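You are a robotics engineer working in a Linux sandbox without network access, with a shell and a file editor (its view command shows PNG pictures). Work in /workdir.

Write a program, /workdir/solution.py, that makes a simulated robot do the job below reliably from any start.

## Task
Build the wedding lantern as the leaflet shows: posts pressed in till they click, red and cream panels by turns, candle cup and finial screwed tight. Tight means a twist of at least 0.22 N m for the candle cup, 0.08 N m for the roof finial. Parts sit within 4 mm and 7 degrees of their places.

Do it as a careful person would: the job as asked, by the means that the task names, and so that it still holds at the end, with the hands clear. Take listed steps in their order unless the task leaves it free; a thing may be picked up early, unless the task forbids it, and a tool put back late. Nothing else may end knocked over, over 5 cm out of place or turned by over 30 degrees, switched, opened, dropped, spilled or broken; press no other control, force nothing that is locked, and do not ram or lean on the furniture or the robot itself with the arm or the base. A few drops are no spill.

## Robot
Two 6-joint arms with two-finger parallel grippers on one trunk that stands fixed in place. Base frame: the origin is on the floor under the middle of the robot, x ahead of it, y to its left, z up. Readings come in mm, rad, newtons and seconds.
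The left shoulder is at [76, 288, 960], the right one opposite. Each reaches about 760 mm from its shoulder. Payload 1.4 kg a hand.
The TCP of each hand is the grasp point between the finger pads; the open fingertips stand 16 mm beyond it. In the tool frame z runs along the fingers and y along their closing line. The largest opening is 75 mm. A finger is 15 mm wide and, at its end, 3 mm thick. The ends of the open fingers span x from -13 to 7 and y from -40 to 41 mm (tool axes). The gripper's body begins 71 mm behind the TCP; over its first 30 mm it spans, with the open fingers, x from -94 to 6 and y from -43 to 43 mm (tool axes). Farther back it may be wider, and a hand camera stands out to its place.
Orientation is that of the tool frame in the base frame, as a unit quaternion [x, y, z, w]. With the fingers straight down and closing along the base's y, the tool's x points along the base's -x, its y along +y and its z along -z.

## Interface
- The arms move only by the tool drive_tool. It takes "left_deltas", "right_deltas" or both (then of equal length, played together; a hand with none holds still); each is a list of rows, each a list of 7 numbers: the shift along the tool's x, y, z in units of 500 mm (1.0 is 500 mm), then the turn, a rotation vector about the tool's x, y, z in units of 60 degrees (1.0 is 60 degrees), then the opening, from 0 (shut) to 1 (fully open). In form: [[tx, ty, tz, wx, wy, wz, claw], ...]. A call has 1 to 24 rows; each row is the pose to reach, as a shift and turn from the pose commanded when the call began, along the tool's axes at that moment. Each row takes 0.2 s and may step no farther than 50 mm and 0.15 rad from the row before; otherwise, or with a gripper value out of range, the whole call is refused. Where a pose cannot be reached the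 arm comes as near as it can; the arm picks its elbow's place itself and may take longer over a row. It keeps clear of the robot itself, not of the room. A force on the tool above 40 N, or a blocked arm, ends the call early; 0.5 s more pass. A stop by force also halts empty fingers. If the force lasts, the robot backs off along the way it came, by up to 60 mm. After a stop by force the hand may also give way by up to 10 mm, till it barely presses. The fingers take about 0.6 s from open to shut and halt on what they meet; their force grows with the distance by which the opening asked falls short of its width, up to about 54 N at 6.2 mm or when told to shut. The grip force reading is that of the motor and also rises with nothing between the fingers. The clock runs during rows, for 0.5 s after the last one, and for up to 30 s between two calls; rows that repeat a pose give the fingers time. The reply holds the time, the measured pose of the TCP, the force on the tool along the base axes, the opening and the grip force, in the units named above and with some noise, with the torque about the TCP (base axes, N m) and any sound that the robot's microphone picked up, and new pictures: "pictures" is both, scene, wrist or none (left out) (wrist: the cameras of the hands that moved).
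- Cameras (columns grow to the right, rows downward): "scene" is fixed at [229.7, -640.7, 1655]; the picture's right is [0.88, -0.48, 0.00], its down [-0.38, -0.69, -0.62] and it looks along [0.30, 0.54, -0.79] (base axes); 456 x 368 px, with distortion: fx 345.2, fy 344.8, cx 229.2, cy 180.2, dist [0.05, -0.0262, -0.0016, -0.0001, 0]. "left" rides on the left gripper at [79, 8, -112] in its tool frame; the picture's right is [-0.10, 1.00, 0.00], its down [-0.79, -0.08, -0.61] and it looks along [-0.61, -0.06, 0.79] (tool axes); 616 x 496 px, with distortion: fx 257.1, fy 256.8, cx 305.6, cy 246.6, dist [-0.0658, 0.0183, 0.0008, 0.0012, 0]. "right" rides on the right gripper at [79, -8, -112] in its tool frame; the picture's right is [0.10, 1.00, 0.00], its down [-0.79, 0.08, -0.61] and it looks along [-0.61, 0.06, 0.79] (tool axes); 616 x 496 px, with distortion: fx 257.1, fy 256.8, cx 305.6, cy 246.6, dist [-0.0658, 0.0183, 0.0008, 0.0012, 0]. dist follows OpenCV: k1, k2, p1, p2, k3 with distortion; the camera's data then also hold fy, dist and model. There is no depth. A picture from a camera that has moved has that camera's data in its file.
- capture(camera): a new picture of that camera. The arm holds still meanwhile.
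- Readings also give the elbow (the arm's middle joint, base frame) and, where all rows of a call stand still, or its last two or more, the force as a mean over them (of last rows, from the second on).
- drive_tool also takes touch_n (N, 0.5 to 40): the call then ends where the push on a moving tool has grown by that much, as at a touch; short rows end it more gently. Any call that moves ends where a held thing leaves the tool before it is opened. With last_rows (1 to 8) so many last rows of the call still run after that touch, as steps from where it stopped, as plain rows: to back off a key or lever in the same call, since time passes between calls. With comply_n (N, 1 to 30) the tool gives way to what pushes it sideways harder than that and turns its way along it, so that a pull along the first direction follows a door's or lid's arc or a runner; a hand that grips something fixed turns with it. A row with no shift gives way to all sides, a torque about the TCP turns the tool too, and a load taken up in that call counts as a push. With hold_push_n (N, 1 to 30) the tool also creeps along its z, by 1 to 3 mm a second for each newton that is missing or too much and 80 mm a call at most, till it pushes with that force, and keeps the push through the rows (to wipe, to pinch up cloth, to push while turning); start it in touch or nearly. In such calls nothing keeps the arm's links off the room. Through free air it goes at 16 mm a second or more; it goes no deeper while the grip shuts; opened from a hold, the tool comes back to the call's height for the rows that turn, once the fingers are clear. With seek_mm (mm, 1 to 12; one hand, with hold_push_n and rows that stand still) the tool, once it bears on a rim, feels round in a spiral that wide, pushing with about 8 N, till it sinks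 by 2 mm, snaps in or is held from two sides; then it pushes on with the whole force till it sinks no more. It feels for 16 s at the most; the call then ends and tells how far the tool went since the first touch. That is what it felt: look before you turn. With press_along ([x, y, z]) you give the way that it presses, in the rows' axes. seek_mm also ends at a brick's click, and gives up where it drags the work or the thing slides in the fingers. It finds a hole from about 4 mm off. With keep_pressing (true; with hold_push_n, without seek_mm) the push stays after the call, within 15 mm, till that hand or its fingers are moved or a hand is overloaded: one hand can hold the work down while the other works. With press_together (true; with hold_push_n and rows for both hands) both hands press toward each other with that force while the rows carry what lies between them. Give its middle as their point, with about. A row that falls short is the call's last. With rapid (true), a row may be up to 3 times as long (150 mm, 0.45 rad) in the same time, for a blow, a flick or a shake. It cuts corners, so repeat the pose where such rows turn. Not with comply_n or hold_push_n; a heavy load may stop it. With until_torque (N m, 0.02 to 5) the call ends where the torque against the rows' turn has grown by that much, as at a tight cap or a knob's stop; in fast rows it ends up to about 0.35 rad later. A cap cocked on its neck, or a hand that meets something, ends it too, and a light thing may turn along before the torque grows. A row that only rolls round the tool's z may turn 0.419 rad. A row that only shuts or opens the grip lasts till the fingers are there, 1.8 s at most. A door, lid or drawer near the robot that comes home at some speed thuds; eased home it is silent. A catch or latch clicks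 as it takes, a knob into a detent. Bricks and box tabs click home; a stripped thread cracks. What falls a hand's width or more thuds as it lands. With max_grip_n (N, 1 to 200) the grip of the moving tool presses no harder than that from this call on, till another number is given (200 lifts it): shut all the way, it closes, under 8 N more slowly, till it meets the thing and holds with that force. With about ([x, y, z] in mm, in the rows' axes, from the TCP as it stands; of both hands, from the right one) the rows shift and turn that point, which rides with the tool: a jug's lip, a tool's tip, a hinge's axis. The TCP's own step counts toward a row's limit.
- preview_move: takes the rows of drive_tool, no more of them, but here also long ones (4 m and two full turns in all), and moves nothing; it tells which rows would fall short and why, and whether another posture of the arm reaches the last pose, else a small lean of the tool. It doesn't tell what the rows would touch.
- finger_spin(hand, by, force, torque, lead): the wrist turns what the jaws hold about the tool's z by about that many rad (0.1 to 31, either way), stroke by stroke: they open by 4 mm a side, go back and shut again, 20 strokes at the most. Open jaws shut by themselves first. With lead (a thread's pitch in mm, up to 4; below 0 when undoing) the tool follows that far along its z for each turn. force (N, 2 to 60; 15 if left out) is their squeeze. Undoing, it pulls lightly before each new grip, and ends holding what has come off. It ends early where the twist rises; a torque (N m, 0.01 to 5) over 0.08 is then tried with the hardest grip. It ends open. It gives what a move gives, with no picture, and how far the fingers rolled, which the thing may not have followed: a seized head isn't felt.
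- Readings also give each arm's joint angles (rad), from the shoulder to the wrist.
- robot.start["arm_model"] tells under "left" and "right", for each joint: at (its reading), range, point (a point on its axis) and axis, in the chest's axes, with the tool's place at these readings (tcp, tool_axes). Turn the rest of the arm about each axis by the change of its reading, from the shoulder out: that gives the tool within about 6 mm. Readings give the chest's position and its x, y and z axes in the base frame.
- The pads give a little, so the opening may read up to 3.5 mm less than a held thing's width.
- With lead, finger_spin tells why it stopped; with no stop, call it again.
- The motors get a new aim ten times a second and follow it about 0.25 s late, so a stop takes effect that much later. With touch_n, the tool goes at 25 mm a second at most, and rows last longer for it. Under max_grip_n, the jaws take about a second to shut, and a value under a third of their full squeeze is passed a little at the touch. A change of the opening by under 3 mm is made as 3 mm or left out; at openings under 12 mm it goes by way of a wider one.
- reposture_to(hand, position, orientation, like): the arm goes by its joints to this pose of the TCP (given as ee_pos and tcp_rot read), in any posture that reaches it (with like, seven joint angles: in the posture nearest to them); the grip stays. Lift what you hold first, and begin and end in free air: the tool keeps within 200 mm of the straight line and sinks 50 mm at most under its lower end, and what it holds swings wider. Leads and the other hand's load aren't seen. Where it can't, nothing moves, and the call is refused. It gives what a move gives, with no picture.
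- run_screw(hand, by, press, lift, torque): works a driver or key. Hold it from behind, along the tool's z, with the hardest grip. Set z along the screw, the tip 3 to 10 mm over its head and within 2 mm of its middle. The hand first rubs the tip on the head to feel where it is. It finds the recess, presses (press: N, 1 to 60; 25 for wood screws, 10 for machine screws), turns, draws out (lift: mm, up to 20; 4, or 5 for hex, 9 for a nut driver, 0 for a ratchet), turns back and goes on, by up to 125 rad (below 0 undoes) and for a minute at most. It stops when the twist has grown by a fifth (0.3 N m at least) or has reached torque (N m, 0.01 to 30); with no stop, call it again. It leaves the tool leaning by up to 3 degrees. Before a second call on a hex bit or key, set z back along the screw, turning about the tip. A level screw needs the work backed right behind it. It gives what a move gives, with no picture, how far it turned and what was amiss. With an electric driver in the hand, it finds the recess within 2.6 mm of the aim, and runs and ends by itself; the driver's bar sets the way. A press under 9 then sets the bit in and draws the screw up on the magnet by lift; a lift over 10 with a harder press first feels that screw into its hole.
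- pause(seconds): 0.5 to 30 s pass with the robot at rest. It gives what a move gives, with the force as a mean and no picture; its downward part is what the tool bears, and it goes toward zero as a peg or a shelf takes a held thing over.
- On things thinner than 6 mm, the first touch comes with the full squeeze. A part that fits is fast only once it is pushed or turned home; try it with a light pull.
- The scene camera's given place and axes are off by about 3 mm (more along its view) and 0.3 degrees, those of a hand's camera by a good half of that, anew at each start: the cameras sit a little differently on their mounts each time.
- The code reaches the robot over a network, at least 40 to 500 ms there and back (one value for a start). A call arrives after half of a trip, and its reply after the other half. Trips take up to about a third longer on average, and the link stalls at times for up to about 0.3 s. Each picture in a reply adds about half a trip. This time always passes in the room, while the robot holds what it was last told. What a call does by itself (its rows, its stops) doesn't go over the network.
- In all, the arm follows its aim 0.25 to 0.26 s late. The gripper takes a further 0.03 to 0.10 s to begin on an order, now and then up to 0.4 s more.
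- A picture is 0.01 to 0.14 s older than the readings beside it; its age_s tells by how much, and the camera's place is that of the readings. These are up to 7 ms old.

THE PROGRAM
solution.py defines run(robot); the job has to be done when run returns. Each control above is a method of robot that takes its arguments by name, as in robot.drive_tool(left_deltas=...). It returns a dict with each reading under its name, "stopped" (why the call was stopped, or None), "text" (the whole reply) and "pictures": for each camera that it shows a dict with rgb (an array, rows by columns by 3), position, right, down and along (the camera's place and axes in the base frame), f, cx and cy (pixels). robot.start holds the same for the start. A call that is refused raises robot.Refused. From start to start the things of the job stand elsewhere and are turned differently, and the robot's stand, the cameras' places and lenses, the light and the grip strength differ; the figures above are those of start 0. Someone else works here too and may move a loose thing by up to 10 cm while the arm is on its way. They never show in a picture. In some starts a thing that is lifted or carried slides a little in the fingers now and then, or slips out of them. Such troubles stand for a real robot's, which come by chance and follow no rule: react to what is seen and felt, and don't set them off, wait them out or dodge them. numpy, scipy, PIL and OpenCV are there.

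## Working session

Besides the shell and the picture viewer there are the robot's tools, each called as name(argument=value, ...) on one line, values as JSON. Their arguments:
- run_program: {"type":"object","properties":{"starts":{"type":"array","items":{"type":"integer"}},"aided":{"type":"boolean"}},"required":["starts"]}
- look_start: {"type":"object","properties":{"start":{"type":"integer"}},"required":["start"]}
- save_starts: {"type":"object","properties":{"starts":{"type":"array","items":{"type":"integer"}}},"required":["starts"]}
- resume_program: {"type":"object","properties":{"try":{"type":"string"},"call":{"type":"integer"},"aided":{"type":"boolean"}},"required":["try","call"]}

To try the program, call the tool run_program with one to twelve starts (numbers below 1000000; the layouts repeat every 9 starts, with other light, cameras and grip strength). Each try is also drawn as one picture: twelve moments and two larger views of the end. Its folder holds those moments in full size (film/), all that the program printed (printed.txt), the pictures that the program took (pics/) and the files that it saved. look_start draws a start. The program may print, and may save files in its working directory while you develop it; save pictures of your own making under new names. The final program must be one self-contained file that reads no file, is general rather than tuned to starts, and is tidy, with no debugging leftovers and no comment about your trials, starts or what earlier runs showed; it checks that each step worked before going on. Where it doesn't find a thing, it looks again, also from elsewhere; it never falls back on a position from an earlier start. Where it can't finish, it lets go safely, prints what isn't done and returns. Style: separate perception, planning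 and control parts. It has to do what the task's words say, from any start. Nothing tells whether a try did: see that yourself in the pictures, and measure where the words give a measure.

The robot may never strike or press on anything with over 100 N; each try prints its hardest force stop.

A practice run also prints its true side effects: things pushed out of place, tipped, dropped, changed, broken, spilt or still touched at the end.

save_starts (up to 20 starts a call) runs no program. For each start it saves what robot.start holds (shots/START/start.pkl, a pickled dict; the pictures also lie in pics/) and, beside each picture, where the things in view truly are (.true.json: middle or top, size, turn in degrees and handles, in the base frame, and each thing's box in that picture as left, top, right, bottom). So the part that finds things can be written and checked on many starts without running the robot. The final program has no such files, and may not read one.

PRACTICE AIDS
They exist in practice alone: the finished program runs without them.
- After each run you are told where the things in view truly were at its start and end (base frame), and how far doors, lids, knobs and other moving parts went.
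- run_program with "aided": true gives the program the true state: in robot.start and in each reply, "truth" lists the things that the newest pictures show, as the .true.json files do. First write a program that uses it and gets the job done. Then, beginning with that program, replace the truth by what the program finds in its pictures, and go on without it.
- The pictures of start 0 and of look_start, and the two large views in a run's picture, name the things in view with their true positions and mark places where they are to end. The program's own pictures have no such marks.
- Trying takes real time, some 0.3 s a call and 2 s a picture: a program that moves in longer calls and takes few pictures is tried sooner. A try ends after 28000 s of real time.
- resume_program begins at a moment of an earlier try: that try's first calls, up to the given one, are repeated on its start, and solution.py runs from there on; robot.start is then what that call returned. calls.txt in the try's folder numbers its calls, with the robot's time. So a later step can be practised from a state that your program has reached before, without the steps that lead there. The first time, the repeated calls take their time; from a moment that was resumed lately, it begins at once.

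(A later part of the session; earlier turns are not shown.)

```bash
cd /workdir/dev; ls; cat harness.py x.py build.py lg.sh show.py util.py
```

```text
ba.pkl
ba.py
base.py
boxfit.py
build.py
cams3.pkl
dv.py
e1.py
e2.py
e3.py
ed.py
edge.py
geo.py
harness.py
ik.py
kin.py
lg.sh
masks.pkl
mock.py
sheet.py
show.py
sol.py
sol_old.py
t.py
t2.py
t3.py
t3b.py
t4.py
t5.py
t6.py
t7.py
t8.py
t9.py
util.py
x.py
# ---------------------------------------------------------------- development harness
import pickle, time, os, glob, traceback, re as _re
np.set_printoptions(precision=1, suppress=True, linewidth=200)
import builtins
cv2.setNumThreads(1)
_LOG = open('log.txt', 'w')
def print(*a): builtins.print(*a, file=_LOG, flush=True)
class Rec:
    def __init__(s, robot): s.r = robot; s.start = robot.start; s.Refused = robot.Refused; s.n = 0; s.calls = []; s.truth = {}; s.verbose = False
    def __getattr__(s, k):
        f = getattr(s.r, k)
        def g(**a):
            r = f(**a); s.n += 1; s.last = r
            s.calls.append((k, a, {x: y for x, y in r.items() if x != 'pictures'}))
            extra = [l for l in r['text'].split('\n') if not _re.match(r'(time_s|left_|right_|chest|left joints|right joints|stops so far|stopped in row)', l)]
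            if (extra and k != 'capture') or r['stopped']: print('   #%d' % s.n, k, r['stopped'], extra)
            return r
        return g
LOOKS = []
def snapshot(w):
    fr = w.belief.frames
    return dict(P=w.belief.covariance.astype(np.float64).copy(), means=w.belief.means(), parents=[fr.index(f.parent) if f.parent else None for f in fr],
                found=[t.found for t in w.things], arms={k: (a.reading, a.angles, a.width) for k, a in w.arms.items()})
def restore(w, s):
    fr = w.belief.frames
    if len(s['P']) != len(w.belief.covariance):
        keep = np.concatenate([f.slots[:len(m)] if m.ndim == 1 else f.slots for f, m in zip(fr, s['means'])]); w.belief.covariance[np.ix_(keep, keep)] = s['P']
        w.belief.restore([np.r_[m, f.mean[len(m):]] if m.ndim == 1 else m for f, m in zip(fr, s['means'])])
    else: w.belief.covariance = s['P'].copy(); w.belief.restore(s['means'])
    for f, p in zip(fr, s['parents']): f.parent = None if p is None else fr[p]
    for t, f in zip(w.things, s['found']): t.found = f
    for k, a in w.arms.items(): a.reading, a.angles, a.width = s['arms'][k]; a.motor = a.angles[0]; a.cached = None, None
def rel(T): return '[%.1f %.1f %.1f | %.1f %.1f %.1f]' % (*T[:3, 3], *(turn_vector(T) / DEG))
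_observe, _view = observe, Hand.view
def _v(self, camera=None):
    v = _view(self, camera); name = v.name; r = REC.last; v.n = REC.n
    flush(); LOOKS.append(dict(n=REC.n, name=name, pic=r['pictures'][name], snap=snapshot(self.world), truth=r.get('truth'))); return v
Hand.view = _v
def observe(view, first=(), skipped=()):
    t0 = time.process_time(); before = {t: inverse(view.camera.pose) @ t.pose for t in first}
    snap = snapshot(view.world); seen = _observe(view, first, skipped); o = ''
    for t in first:
        ol = Outline(view, t)
        if len(ol): ol.search(2)
        d = (inverse(view.camera.pose) @ t.pose - before[t])[:3, 3]
        o += ' %s %s n%d a%.2f d%s' % (t.name, seen.get(t), len(ol), ol.agreement() if len(ol) else 0, view.camera.pose[:3, :3] @ d)
    print('  look #%d %s%s seen %d missed %s %.1fs' % (getattr(view, 'n', 0), view.name, o, sum(x is True for x in seen.values()), [t.name for t, x in seen.items() if x is False], time.process_time() - t0))
    for l in LOOKS:
        if l['n'] == getattr(view, 'n', 0): l['first'] = [t.name for t in first]; l['skipped'] = [t.name for t in skipped]; l['after'] = view.world.belief.means(); l['snap'] = snap
    return seen
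def checkpoint(b, name):
    print('== checkpoint', name, 'call', REC.n, 't', b.hands['left'].reply['time_s'], b.hands['right'].reply['time_s'])
    pickle.dump(dict(snap=snapshot(b.world), hands={k: (h.aim, h.trim, h.opening) for k, h in b.hands.items()}, n=REC.n, extra={k: (v.__dict__ if k == 'table' and v else v) for k, v in b.__dict__.items() if k not in ('robot', 'world', 'hands', 'eyes', 'watcher')}, start=START), open('cp_%s.pkl' % name, 'wb'))
def begin(robot, resume=None):
    global REC, START
    REC = Rec(robot); START = robot.start; LOOKS.clear()
    if resume:
        c = pickle.load(open(glob.glob('/workdir/runs/%03d_*/cp_%s.pkl' % resume)[0], 'rb')); START = REC.start = c['start']; REC.n = c['n']; REC.last = robot.start
    b = Builder(REC)
    if resume:
        restore(b.world, c['snap']); b.__dict__.update({k: v for k, v in c['extra'].items() if k != 'table'})
        for k, h in b.hands.items(): h.aim, h.trim, h.opening = c['hands'][k]; h.reply = robot.start; h.aim_is_sure = True
    return b
def flush(keep=2):
    os.makedirs('looks', exist_ok=True)
    while len(LOOKS) > keep:
        l = LOOKS.pop(0); l['snap']['P'] = l['snap']['P'].astype(np.float32); l['pic'] = dict(l['pic'], rgb=cv2.imencode('.png', np.asarray(l['pic']['rgb'], np.uint8))[1])
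        pickle.dump(l, open('looks/%04d.pkl' % l['n'], 'wb'))
def finish():
    flush(0); pickle.dump(dict(start=START, calls=REC.calls), open('log.pkl', 'wb'))
def run(robot):
    try: script(robot)
    except Exception: print(traceback.format_exc()); builtins.print(traceback.format_exc()[-600:])
    finish()
def tr(h, *names): return [(t['name'], t['centre'], t['yaw'], t['tilt']) for t in h.reply.get('truth', []) if any(n in t['name'] for n in names)]
def go(b, first=None, last=None):
    steps = b.steps(); names = [n for n, _ in steps]
    for k in range(names.index(first) if first else 0, names.index(last) + 1 if last else len(steps)):
        print('STEP', names[k]); t0 = time.process_time()
        if not b.attempt(*steps[k]): print('FAILED', names[k]); builtins.print('FAILED', names[k]); return False
        checkpoint(b, 's%d' % k); print('   cpu %.1f' % (time.process_time() - t0), time.strftime('%H:%M:%S'))
    return True
def script(robot):
    b = begin(robot); w = b.world
    b.ATTEMPTS = 5
    if go(b):
        FINIAL.torque = 0.45; b.ATTEMPTS = 1; print('RAMP')
        _w = Hand.wind
        Hand.wind = lambda s, t, q: _w(s, t[:8], q) or True
        b.attempt(*b.steps()[-1])
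        b.let_go()
import glob,sys,os
def source(): return ''.join(open(f).read() for f in sorted(glob.glob('/workdir/src/*.py'))).rstrip()+'\n'
if __name__=='__main__':
    s=source(); open('/workdir/dev/sol.py','w').write(s)
    if len(sys.argv)>1:
        if sys.argv[1]!='final': s='import os; os.environ["OMP_NUM_THREADS"] = os.environ["OPENBLAS_NUM_THREADS"] = "1"; '+s+''.join('\n\n'+open('/workdir/dev/'+f+'.py').read() for f in sys.argv[1:])
        open('/workdir/solution.py','w').write(s)
#!/bin/bash
# lg.sh RUN START 'step name' [n steps]
awk -v s="STEP $3" -v n=${4:-1} '$0==s{p=1} /^STEP/{if(p)c++} p&&c<=n' /workdir/runs/$(printf %03d $1)_start$2/log.txt | cut -c1-190
from util import *
import argparse
a=argparse.ArgumentParser(); a.add_argument('run'); a.add_argument('n',nargs='+',type=int); a.add_argument('-c',type=int,default=2); a.add_argument('-s',type=float,default=1.25); a.add_argument('-k',type=int,nargs=4); a.add_argument('-r',action='store_true'); a.add_argument('-p',action='store_true'); a.add_argument('-z'); a.add_argument('-w',type=int,default=100); a.add_argument('-g',type=float,default=.8)
a=a.parse_args(); L=load(a.run); ims=[]
for n in a.n:
    v=at(L,n,a.r)
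    if a.r: print(n,{t.name:s for t,s in v.seen.items() if s is not None})
    if a.p: Outline.__len__=lambda s:0
    im=overlay(v,scale=a.s,gamma=a.g); k=a.k
    if a.z:
        nm,_,z=a.z.partition('@'); t=[t for t in v.world.things if t.name.startswith(nm)][0]; c=v.pixels(apply(t.pose,t.shape.middle if not z else Z*float(z)))
        if v.name!='scene': c=np.array([615,495])-c
        k=np.maximum([c[0]-a.w,c[1]-a.w,c[0]+a.w,c[1]+a.w],0)
    if k is not None: x0,y0,x1,y1=(np.array(k)*a.s).astype(int); im=im[y0:y1,x0:x1].copy()
    ims.append(label(im,n))
grid(ims,a.c)
from sol import *
import sol,pickle,json,time
np.set_printoptions(precision=2, suppress=True, linewidth=200)
def shot(i):
    s=pickle.load(open(f'/workdir/shots/{i}/start.pkl','rb')); tr={}
    for c in('scene','left','right'):
        for t in json.load(open(f'/workdir/shots/{i}/pics/000_{c}.true.json'))['things']: tr[(t['name'],tuple(t['centre']))]=t
    return s,list(tr.values())
NAMES={'lantern deck':'deck','lantern roof':'roof','lantern crown':'crown','candle cup':'cup','battery candle':'candle'}
def truth_poses(tr):
    o={NAMES[t['name']]:level(*t['centre'][:2],740,t['yaw']*DEG) for t in tr if t['name'] in NAMES}
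    P=[t for t in tr if t['name']=='wedding panel']
    if len(P)==3: o['rack']=level(*np.mean([t['centre'][:2] for t in P],0),740,P[0]['yaw']*DEG)@level(81,27)
    return o
def overlay(v,things=None,scale=2,crop=None,gamma=.8):
    im=(255*(np.clip(v.rgb[...,::-1],0,255)/255.)**gamma).astype(np.uint8); im=cv2.resize(im,None,fx=scale,fy=scale,interpolation=cv2.INTER_CUBIC); al=[]
    for t in things or v.world.known():
        o=Outline(v,t)
        if not len(o): continue
        o.search(2); ok=((np.abs(o.misses())<.8)&(o.strengths>3.5)).any(1); al.append(o.pixels)
        for p,k in zip(o.pixels,ok): cv2.circle(im,tuple(np.round(((p+.5)*scale-.5)*16).astype(int).tolist()),14,(0,255,0) if k else (255,0,255),-1,cv2.LINE_AA,4)
    if crop is not None and al:
        al=np.vstack(al); a=np.maximum((al.min(0)-crop)*scale,0).astype(int); b=((al.max(0)+crop)*scale).astype(int); im=im[a[1]:b[1],a[0]:b[0]]
    return im if v.name=='scene' else im[::-1,::-1].copy()
def grid(ims,cols=3,out='a'):
    h=max(i.shape[0] for i in ims); w=max(i.shape[1] for i in ims)
    ims=[np.pad(i,((0,h-i.shape[0]),(0,w-i.shape[1]),(0,0))) for i in ims]
    while len(ims)%cols: ims.append(np.zeros_like(ims[0]))
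    cv2.imwrite(f'/workdir/view/{out}.png',np.vstack([np.hstack(ims[i:i+cols]) for i in range(0,len(ims),cols)]))
FOOT=[(599,-68),(618,-72),(567,-82),(572,-97),(569,-97),(606,-150),(603,-55),(585,-45),(583,10)]
FIN=[(506,-158),(492,-100),(423,-119),(506,-190),(440,-129),(483,-169),(550,-177),(438,-85),(560,-101)]
def layout(i):
    s,tr=shot(i); w=World(s); tp=truth_poses(tr); tp['foot']=level(*FOOT[i%9],740); tp['finial']=level(*FIN[i%9],740)
    for n,T in tp.items(): getattr(w,n).put(None,T,np.zeros(6))
    for t in w.things: t.found=True
    for a in w.arms.values(): a.mean[:6]=np.array([0,-1.5,.5,3.4,0,0])*DEG; a.mean[18]=13
    return w
def hp(side,T):
    y=T[:3,1]; h=np.arctan2(-y[0],y[1]); return 'h%+.0f p%.0f'%(wrap(h-bearing(side,T[:3,3]))/DEG, np.arctan2(T[:3,2]@[np.cos(h),np.sin(h),0],-T[2,2])/DEG)
import glob
_h=open('/workdir/dev/harness.py').read(); exec(_h[_h.index('def snapshot'):_h.index('_observe, _view')])
class Lazy:
    def __init__(s,d): s.d=d
    def __iter__(s): return iter(sorted(int(f[-8:-4]) for f in glob.glob(s.d+'/looks/*.pkl')))
    def __getitem__(s,n):
        l=pickle.load(open(s.d+'/looks/%04d.pkl'%n,'rb')); l['pic']['rgb']=cv2.imdecode(l['pic']['rgb'],1); return l
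def load(run):
    d=glob.glob('/workdir/runs/%03d_*'%run) if isinstance(run,int) else glob.glob('/workdir/runs/%03d_start%s'%(int(run.split('.')[0]),run.split('.')[1] if '.' in run else '*'))
    L=pickle.load(open((glob.glob(d[0]+'/log.pkl')+glob.glob(d[0]+'/cp_*.pkl'))[0],'rb')); L['w']=World(L['start']); L['by']={l['n']:l for l in L['looks']} if 'looks' in L else Lazy(d[0]); L['dir']=d[0]; return L
def at(L,n,redo=True):
    l=L['by'][n]; w=L['w']; restore(w,l['snap']); w.belief.covariance=w.belief.covariance.astype(float); v=View(w,l['name'],l['pic'])
    v.first=[t for nm in l.get('first',[]) for t in w.things if t.name==nm]
    if redo: v.seen=observe(v,v.first)
    elif 'after' in l: w.belief.restore([np.r_[m, f.mean[len(m):]] if m.ndim == 1 else m for f, m in zip(w.belief.frames, l['after'])])
    return v
def label(im,s): cv2.putText(im,str(s),(3,14),0,.5,(0,255,255),1); return im
def rect(v,T,w,z0,z1,s=8,step=5,g=.6):
    e=apply(inverse(T),v.camera.place); d=unit(np.r_[-e[:2],0]); e=np.cross(d,Z)
    a=np.arange(-w,w,1/s); z=np.arange(z1,z0,-1/s); P=apply(T,a[None,:,None]*e+z[:,None,None]*Z)
    im=cv2.remap(v.rgb,v.pixels(P).astype(np.float32),None,cv2.INTER_CUBIC)[...,::-1]; im=(255*(np.clip(im,0,255)/255.)**g).astype(np.uint8).copy()
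    for k in range(int(np.ceil(z0/step)*step),int(z1),step):
        y=int((z1-k)*s); cv2.line(im,(0,y),(10,y),(0,255,255)); cv2.putText(im,str(k),(12,y+4),0,.35,(0,0,255))
    for k in range(-int(w/step)*step,int(w),step):
        x=int((k+w)*s); cv2.line(im,(x,im.shape[0]-10),(x,im.shape[0]),(0,255,255)); cv2.line(im,(x,0),(x,8),(0,255,255))
    return im
```

```bash
cd /workdir/dev; python3 build.py; ./lg.sh 24 9 'cream panel 3' | head -90
```

```text
STEP cream panel 3
  look #664 right cream panel 3 True n50 a0.88 d[ 0.8  0.3 -0.6] seen 2 missed [] 0.2s
  look #666 right cream panel 3 True n50 a0.92 d[ 0.2  0.3 -0.1] seen 2 missed [] 0.2s
  look #673 right seen 11 missed ['red panel 1'] 0.3s
  look #674 left seen 10 missed ['red panel 1', 'red panel 3', 'cream panel 1'] 0.3s
     held [57.8 0.5 92.6 | 106.6 -108.7 -32.6] 4.0
  look #676 right deck True n46 a0.89 d[-4.2  1.8 -1. ] cream panel 3 True n48 a0.98 d[-0. -0.  0.] seen 12 missed ['red panel 1'] 0.3s
  look #677 left deck True n44 a0.91 d[ 0. -0.  0.] cream panel 3 True n18 a1.00 d[-0. -0.  0.] seen 11 missed ['red panel 1', 'red panel 3', 'cream panel 1'] 0.2s
     miss 4.74 [3.8 -0.9 5.0 | 0.2 0.0 0.7] slack -0.04
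  look #679 right deck True n41 a0.95 d[-1.4 -0.5 -0.9] cream panel 3 True n48 a0.96 d[-0.  0.  0.] seen 12 missed ['red panel 1'] 0.3s
  look #680 left deck True n44 a0.93 d[ 0. -0.  0.] cream panel 3 True n16 a0.88 d[ 0. -0.  0.] seen 11 missed ['red panel 1', 'red panel 3', 'cream panel 1'] 0.2s
     miss 1.53 [1.1 -0.1 0.7 | 0.5 0.3 0.1] slack -0.04
  look #682 right deck True n36 a0.92 d[-0.4 -0.2 -0.2] cream panel 3 True n48 a0.98 d[-0.  0.  0.] seen 12 missed ['red panel 1'] 0.3s
  look #683 left deck True n44 a0.91 d[-0.  0.  0.] cream panel 3 True n22 a1.00 d[-0. -0. -0.] seen 11 missed ['red panel 1', 'red panel 3', 'cream panel 1'] 0.2s
     miss 0.77 [0.2 -0.5 0.4 | 0.5 0.3 0.1] slack -0.09
  look #685 right deck True n30 a0.97 d[-3.3  2.4 -0.4] cream panel 3 True n48 a0.94 d[ 0.   0.1 -0. ] seen 12 missed ['red panel 1'] 0.3s
  look #686 left deck True n44 a0.93 d[-0.  0.  0.] cream panel 3 True n28 a1.00 d[-0. -0. -0.] seen 11 missed ['red panel 1', 'red panel 3', 'cream panel 1'] 0.2s
     miss 4.24 [3.9 -1.5 0.5 | 0.2 -0.2 -0.0] slack -0.17
  look #688 right deck True n41 a0.95 d[0.1 0.3 0.1] cream panel 3 True n48 a0.83 d[-0. -0.  0.] seen 11 missed ['red panel 1'] 0.4s
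  look #689 left deck True n44 a0.93 d[-0.  0.  0.] cream panel 3 True n28 a1.00 d[ 0.  -0.   0.1] seen 11 missed ['red panel 1', 'red panel 3', 'cream panel 1'] 0.2s
     miss 0.33 [0.6 -0.5 0.1 | 0.4 0.1 0.0] slack -0.14
  look #691 right deck True n38 a0.82 d[-0.5  0.3 -0.3] cream panel 3 None n6 a1.00 d[-0. -0.  0.] seen 11 missed ['red panel 1'] 0.3s
  look #692 left deck True n44 a0.93 d[ 0.  0. -0.] cream panel 3 True n26 a0.96 d[-0.   0.  -0.1] seen 12 missed ['red panel 1', 'cream panel 1'] 0.2s
     miss 0.27 [-0.3 0.6 0.3 | -0.1 0.1 0.2] slack -0.14
  look #694 right deck True n41 a0.76 d[ 0.  -0.4 -1. ] cream panel 3 None n5 a1.00 d[-0. -0.  0.] seen 10 missed ['red panel 1'] 0.3s
  look #695 left deck True n44 a0.91 d[ 0.  0. -0.] cream panel 3 True n25 a0.72 d[-0.5 -3.5  0.3] seen 12 missed ['red panel 1', 'cream panel 1'] 0.3s
     offset [-0.9 -2.9 12.5 | -0.9 -0.2 -0.1] [3.5 0.3 4.9]
cream panel 3: the cream panel 3 doesn't go in
  look #700 right seen 11 missed ['red panel 1'] 0.3s
  look #701 left seen 11 missed ['red panel 1', 'cream panel 1'] 0.2s
     held [57.7 0.7 92.4 | 106.1 -109.2 -32.4] 4.0
  look #703 right deck True n45 a0.87 d[-1.4  1.4  0.2] cream panel 3 True n48 a0.94 d[-0. -0. -0.] seen 12 missed ['red panel 1'] 0.3s
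  look #704 left deck True n44 a0.93 d[ 0. -0. -0.] cream panel 3 True n17 a0.65 d[-0.   0.  -0.1] seen 12 missed ['red panel 1', 'cream panel 1'] 0.3s
     miss 2.13 [1.8 -0.7 3.0 | -0.1 0.2 -0.0] slack -0.04
  look #706 right deck True n39 a0.92 d[-0.9 -0.2 -0.4] cream panel 3 True n48 a0.96 d[ 0.  0. -0.] seen 12 missed ['red panel 1'] 0.4s
  look #707 left deck True n44 a0.89 d[ 0.  0. -0.] cream panel 3 True n16 a1.00 d[ 0. -0.  0.] seen 12 missed ['red panel 1', 'cream panel 1'] 0.2s
     miss 1.32 [0.7 -0.8 0.2 | -0.0 0.2 -0.1] slack -0.15
  look #709 right deck True n27 a0.96 d[-2.9  1.8 -0.6] cream panel 3 True n48 a0.96 d[ 0.   0.1 -0. ] seen 11 missed ['red panel 1'] 0.3s
  look #710 left deck True n44 a0.95 d[-0.  0. -0.] cream panel 3 True n28 a1.00 d[ 0. -0.  0.] seen 12 missed ['red panel 1', 'cream panel 1'] 0.2s
     miss 3.05 [2.5 -0.6 0.2 | -0.1 -0.0 -0.2] slack -0.17
  look #712 right deck True n31 a0.94 d[-0.2 -0.1 -0.5] cream panel 3 True n48 a0.83 d[-0.  -0.1  0. ] seen 12 missed ['red panel 1'] 0.4s
  look #713 left deck True n44 a0.91 d[-0.  0.  0.] cream panel 3 True n20 a1.00 d[-0. -0. -0.] seen 12 missed ['red panel 1', 'cream panel 1'] 0.2s
     miss 0.73 [0.5 1.1 2.2 | 0.4 -0.2 0.2] slack -0.14
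  look #715 right deck True n36 a0.83 d[0.3 0.2 0. ] cream panel 3 None n5 a1.00 d[-0. -0.  0.] seen 10 missed ['red panel 1'] 0.3s
  look #716 left deck True n44 a0.89 d[-0.  0.  0.] cream panel 3 True n25 a0.96 d[-0.  0. -0.] seen 12 missed ['red panel 1', 'cream panel 1'] 0.2s
     miss 0.51 [-0.5 0.8 -1.3 | 0.3 0.1 0.4] slack -0.14
  look #718 right deck True n34 a0.82 d[-0.3 -0.3 -0.4] cream panel 3 None n6 a0.83 d[ 0.  0. -0.] seen 11 missed ['red panel 1'] 0.3s
  look #719 left deck True n44 a0.89 d[ 0.  0. -0.] cream panel 3 True n27 a0.85 d[0. 0. 0.] seen 12 missed ['red panel 1', 'cream panel 1'] 0.2s
     miss 0.82 [1.1 0.2 1.5 | -0.1 -0.2 0.1] slack -0.14
  look #721 right deck True n38 a0.74 d[-0.1  0.3  0.4] cream panel 3 None n5 a1.00 d[-0. -0.  0.] seen 11 missed ['red panel 1'] 0.3s
  look #722 left deck True n44 a0.91 d[0. 0. 0.] cream panel 3 True n26 a0.81 d[-0.  0. -0.] seen 11 missed ['red panel 1', 'red panel 3', 'cream panel 1'] 0.2s
     miss 0.51 [-0.8 -0.4 -0.9 | -0.1 0.2 0.1] slack -0.11
  look #724 right deck True n38 a0.76 d[0. 0. 0.] cream panel 3 None n5 a1.00 d[-0. -0.  0.] seen 11 missed ['red panel 1'] 0.2s
  look #725 left deck True n44 a0.93 d[-0.  0.  0.] cream panel 3 True n26 a0.77 d[-0.  0. -0.] seen 11 missed ['red panel 1', 'red panel 3', 'cream panel 1'] 0.2s
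     miss 0.46 [-0.8 -0.4 -1.0 | -0.2 0.2 0.1] slack -0.11
  look #727 right deck True n40 a0.85 d[ 0.  -0.4 -1.4] cream panel 3 None n5 a1.00 d[-0. -0.  0.] seen 10 missed ['red panel 1'] 0.3s
  look #728 left deck True n44 a0.91 d[0. 0. 0.] cream panel 3 True n25 a0.60 d[-0.1 -0.7  0.3] seen 12 missed ['red panel 1', 'cream panel 1'] 0.3s
     offset [-0.9 -0.4 12.8 | 0.5 -0.1 -0.3] [0.  0.  3.1]
cream panel 3: the cream panel 3 doesn't go in
  look #733 right seen 11 missed ['red panel 1'] 0.3s
  look #734 left seen 11 missed ['red panel 1', 'cream panel 1'] 0.2s
     held [57.8 0.7 92.2 | 106.0 -109.2 -32.4] 4.0
  look #736 right deck True n37 a0.92 d[-1.2  1.2  0.5] cream panel 3 True n48 a0.98 d[0. 0. 0.] seen 12 missed ['red panel 1'] 0.3s
  look #737 left deck True n44 a0.91 d[ 0.  0. -0.] cream panel 3 True n24 a0.96 d[0. 0. 0.] seen 12 missed ['red panel 1', 'cream panel 1'] 0.2s
     miss 1.84 [0.5 -1.2 2.9 | -0.0 0.1 0.2] slack -0.09
  look #739 right deck True n36 a0.94 d[-0.2  0.2 -0.5] cream panel 3 True n48 a0.98 d[0. 0. 0.] seen 12 missed ['red panel 1'] 0.4s
  look #740 left deck True n44 a0.91 d[ 0.  0. -0.] cream panel 3 True n22 a1.00 d[ 0.   0.1 -0. ] seen 12 missed ['red panel 1', 'cream panel 1'] 0.2s
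     miss 0.87 [0.2 -1.0 0.6 | 0.0 0.2 0.1] slack -0.14
  look #742 right deck True n30 a0.87 d[-2.8  1.2 -0.4] cream panel 3 True n48 a0.92 d[ 0.   0.1 -0. ] seen 11 missed ['red panel 1'] 0.3s
  look #743 left deck True n44 a0.91 d[0. 0. 0.] cream panel 3 True n28 a0.96 d[0.  0.  0.1] seen 11 missed ['red panel 1', 'red panel 3', 'cream panel 1'] 0.2s
     miss 3.14 [2.5 -1.4 -0.6 | 0.1 0.0 0.0] slack -0.18
  look #745 right deck True n33 a0.91 d[-0.1  0.4  0.1] cream panel 3 True n46 a0.89 d[-0. -0. -0.] seen 11 missed ['red panel 1'] 0.3s
  look #746 left deck True n44 a0.91 d[-0.  0.  0.] cream panel 3 True n28 a0.96 d[0. 0. 0.] seen 12 missed ['red panel 1', 'cream panel 1'] 0.2s
     miss 0.48 [0.2 -0.9 -0.2 | 0.3 0.4 -0.4] slack -0.14
  look #748 right deck True n35 a0.83 d[ 0.3  0.1 -0.1] cream panel 3 None n5 a1.00 d[-0. -0.  0.] seen 10 missed ['red panel 1'] 0.3s
  look #749 left deck True n44 a0.91 d[ 0.  0. -0.] cream panel 3 True n25 a0.80 d[-0.  0. -0.] seen 12 missed ['red panel 1', 'cream panel 1'] 0.2s
     miss 0.80 [-0.5 1.7 -0.9 | 0.4 0.2 -0.2] slack -0.14
  look #751 right deck True n36 a0.81 d[-0.7  0.1 -0.2] cream panel 3 None n6 a1.00 d[-0. -0.  0.] seen 11 missed ['red panel 1'] 0.3s
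  look #752 left deck True n44 a0.91 d[0. 0. 0.] cream panel 3 True n26 a0.92 d[0. 0. 0.] seen 11 missed ['red panel 1', 'red panel 3', 'cream panel 1'] 0.2s
     miss 0.71 [0.8 0.3 -0.2 | -0.0 -0.1 -0.3] slack -0.13
  look #754 right deck True n34 a0.82 d[-0.2  0.1 -0.5] cream panel 3 None n6 a0.83 d[-0. -0.  0.] seen 11 missed ['red panel 1'] 0.3s
  look #755 left deck True n44 a0.91 d[ 0.  0. -0.] cream panel 3 True n27 a0.93 d[-0. -0. -0.] seen 11 missed ['red panel 1', 'red panel 3', 'cream panel 1'] 0.2s
     miss 0.77 [1.1 0.3 2.1 | -0.0 -0.3 0.1] slack -0.08
  look #757 right deck True n38 a0.79 d[ 0.1 -0.3  0.3] cream panel 3 None n5 a1.00 d[-0. -0.  0.] seen 11 missed ['red panel 1'] 0.3s
  look #758 left deck True n44 a0.89 d[-0.  0.  0.] cream panel 3 True n25 a0.88 d[ 0.   0.1 -0. ] seen 11 missed ['red panel 1', 'red panel 3', 'cream panel 1'] 0.2s
     miss 0.44 [-0.9 -0.6 -1.2 | -0.3 0.2 0.1] slack -0.11
  look #760 right deck True n41 a0.76 d[ 0.3 -0.7 -0.9] cream panel 3 None n5 a1.00 d[-0. -0.  0.] seen 10 missed ['red panel 1'] 0.4s
  look #761 left deck True n44 a0.91 d[ 0. -0.  0.] cream panel 3 True n25 a0.76 d[-0.4 -3.5  0.3] seen 11 missed ['red panel 1', 'red panel 3', 'cream panel 1'] 0.3s
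     offset [-1.0 -2.8 12.2 | -0.9 -0.1 0.3] [-2.1  0.   1.6]
cream panel 3: the cream panel 3 doesn't go in
```

```bash
cd /workdir; ls runs | tail -20; ls runs/024_start9 | head -50; for s in 9 1 2 3 4 5 6 7 8; do echo "== $s"; grep -E "^(red|cream|the |post|FAILED|bringing|checking)" runs/024_start$s/log.txt; done
```

```text
014_start0
015_start0
016_start0
017_start0
018_start0
019_start0
020_start0
021_start0
022_start0
023_start1
023_start2
024_start1
024_start2
024_start3
024_start4
024_start5
024_start6
024_start7
024_start8
024_start9
calls.txt
cp_s0.pkl
cp_s1.pkl
cp_s10.pkl
cp_s11.pkl
cp_s12.pkl
cp_s13.pkl
cp_s14.pkl
cp_s15.pkl
cp_s16.pkl
cp_s2.pkl
cp_s3.pkl
cp_s4.pkl
cp_s5.pkl
cp_s6.pkl
cp_s7.pkl
cp_s8.pkl
cp_s9.pkl
film
film.png
log.pkl
log.txt
looks
pics
printed.txt
solution.py
== 9
cream panel 1: the cream panel 1 doesn't go in
cream panel 1: the cream panel 1 doesn't line up
cream panel 3: the cream panel 3 doesn't go in
cream panel 3: the cream panel 3 doesn't go in
cream panel 3: the cream panel 3 doesn't go in
cream panel 3: the cream panel 3 doesn't go in
cream panel 3: the cream panel 3 doesn't go in
FAILED cream panel 3
== 1
the candle: the candle doesn't go in
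post 4: the post 4 doesn't go in
post 6: the post 6 doesn't go in
cream panel 3: the cream panel 3 stands proud
cream panel 3: no grip reaches the cream panel 3
cream panel 3: no grip reaches the cream panel 3
cream panel 3: no grip reaches the cream panel 3
cream panel 3: no grip reaches the cream panel 3
FAILED cream panel 3
== 2
the candle: the candle doesn't go in
the candle: the candle doesn't go in
the candle: the candle doesn't go in
the candle: the candle doesn't go in
post 5: the post 5 doesn't go in
the crown: the crown isn't where it was
the finial: the finial doesn't go in
the finial: the roof isn't where it was
the finial: the roof isn't where it was
the finial: the roof isn't where it was
the finial: the roof isn't where it was
FAILED the finial
== 3
the deck: the deck doesn't go in
the candle: the candle doesn't go in
post 2: the post 2 doesn't go in
post 6: the post 6 doesn't go in
cream panel 1: the cream panel 1 doesn't go in
the crown: the crown isn't where it was
the finial: the finial doesn't go in
the finial: the roof isn't where it was
the finial: the roof isn't where it was
the finial: the roof isn't where it was
the finial: the roof isn't where it was
FAILED the finial
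== 4
red panel 1: the red panel 1 doesn't go in
red panel 2: the red panel 2 doesn't go in
red panel 2: the red panel 2 doesn't go in
red panel 3: the red panel 3 doesn't go in
red panel 3: the red panel 3 doesn't go in
cream panel 1: the cream panel 1 doesn't go in
cream panel 1: the cream panel 1 stands proud
cream panel 1: there is no free way for the arm
cream panel 1: there is no free way for the arm
cream panel 1: there is no free way for the arm
FAILED cream panel 1
== 5
red panel 1: the red panel 1 doesn't go in
red panel 1: the red panel 1 doesn't go in
the finial: the finial doesn't go in
the finial: the roof isn't where it was
the finial: the roof isn't where it was
the finial: the roof isn't where it was
the finial: the roof isn't where it was
FAILED the finial
== 6
red panel 2: the red panel 2 doesn't go in
red panel 2: the red panel 2 doesn't go in
red panel 2: the red panel 2 doesn't line up
red panel 2: the red panel 2 doesn't line up
red panel 2: the red panel 2 doesn't line up
FAILED red panel 2
== 7
post 1: the post 1 doesn't go in
cream panel 3: the cream panel 3 doesn't go in
cream panel 3: the cream panel 3 doesn't go in
cream panel 3: the cream panel 3 doesn't go in
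cream panel 3: the cream panel 3 doesn't go in
cream panel 3: the cream panel 3 doesn't go in
FAILED cream panel 3
== 8
bringing the lantern within reach: the finial isn't where it was
cream panel 3: the cream panel 3 doesn't go in
cream panel 3: the cream panel 3 doesn't go in
cream panel 3: the cream panel 3 doesn't go in
cream panel 3: the cream panel 3 doesn't go in
cream panel 3: the cream panel 3 doesn't go in
FAILED cream panel 3
```

```bash
cd /workdir/dev; python3 show.py 24.9 688 689 691 692 -s 1.4 -c 2
```

```text
(no output)
```

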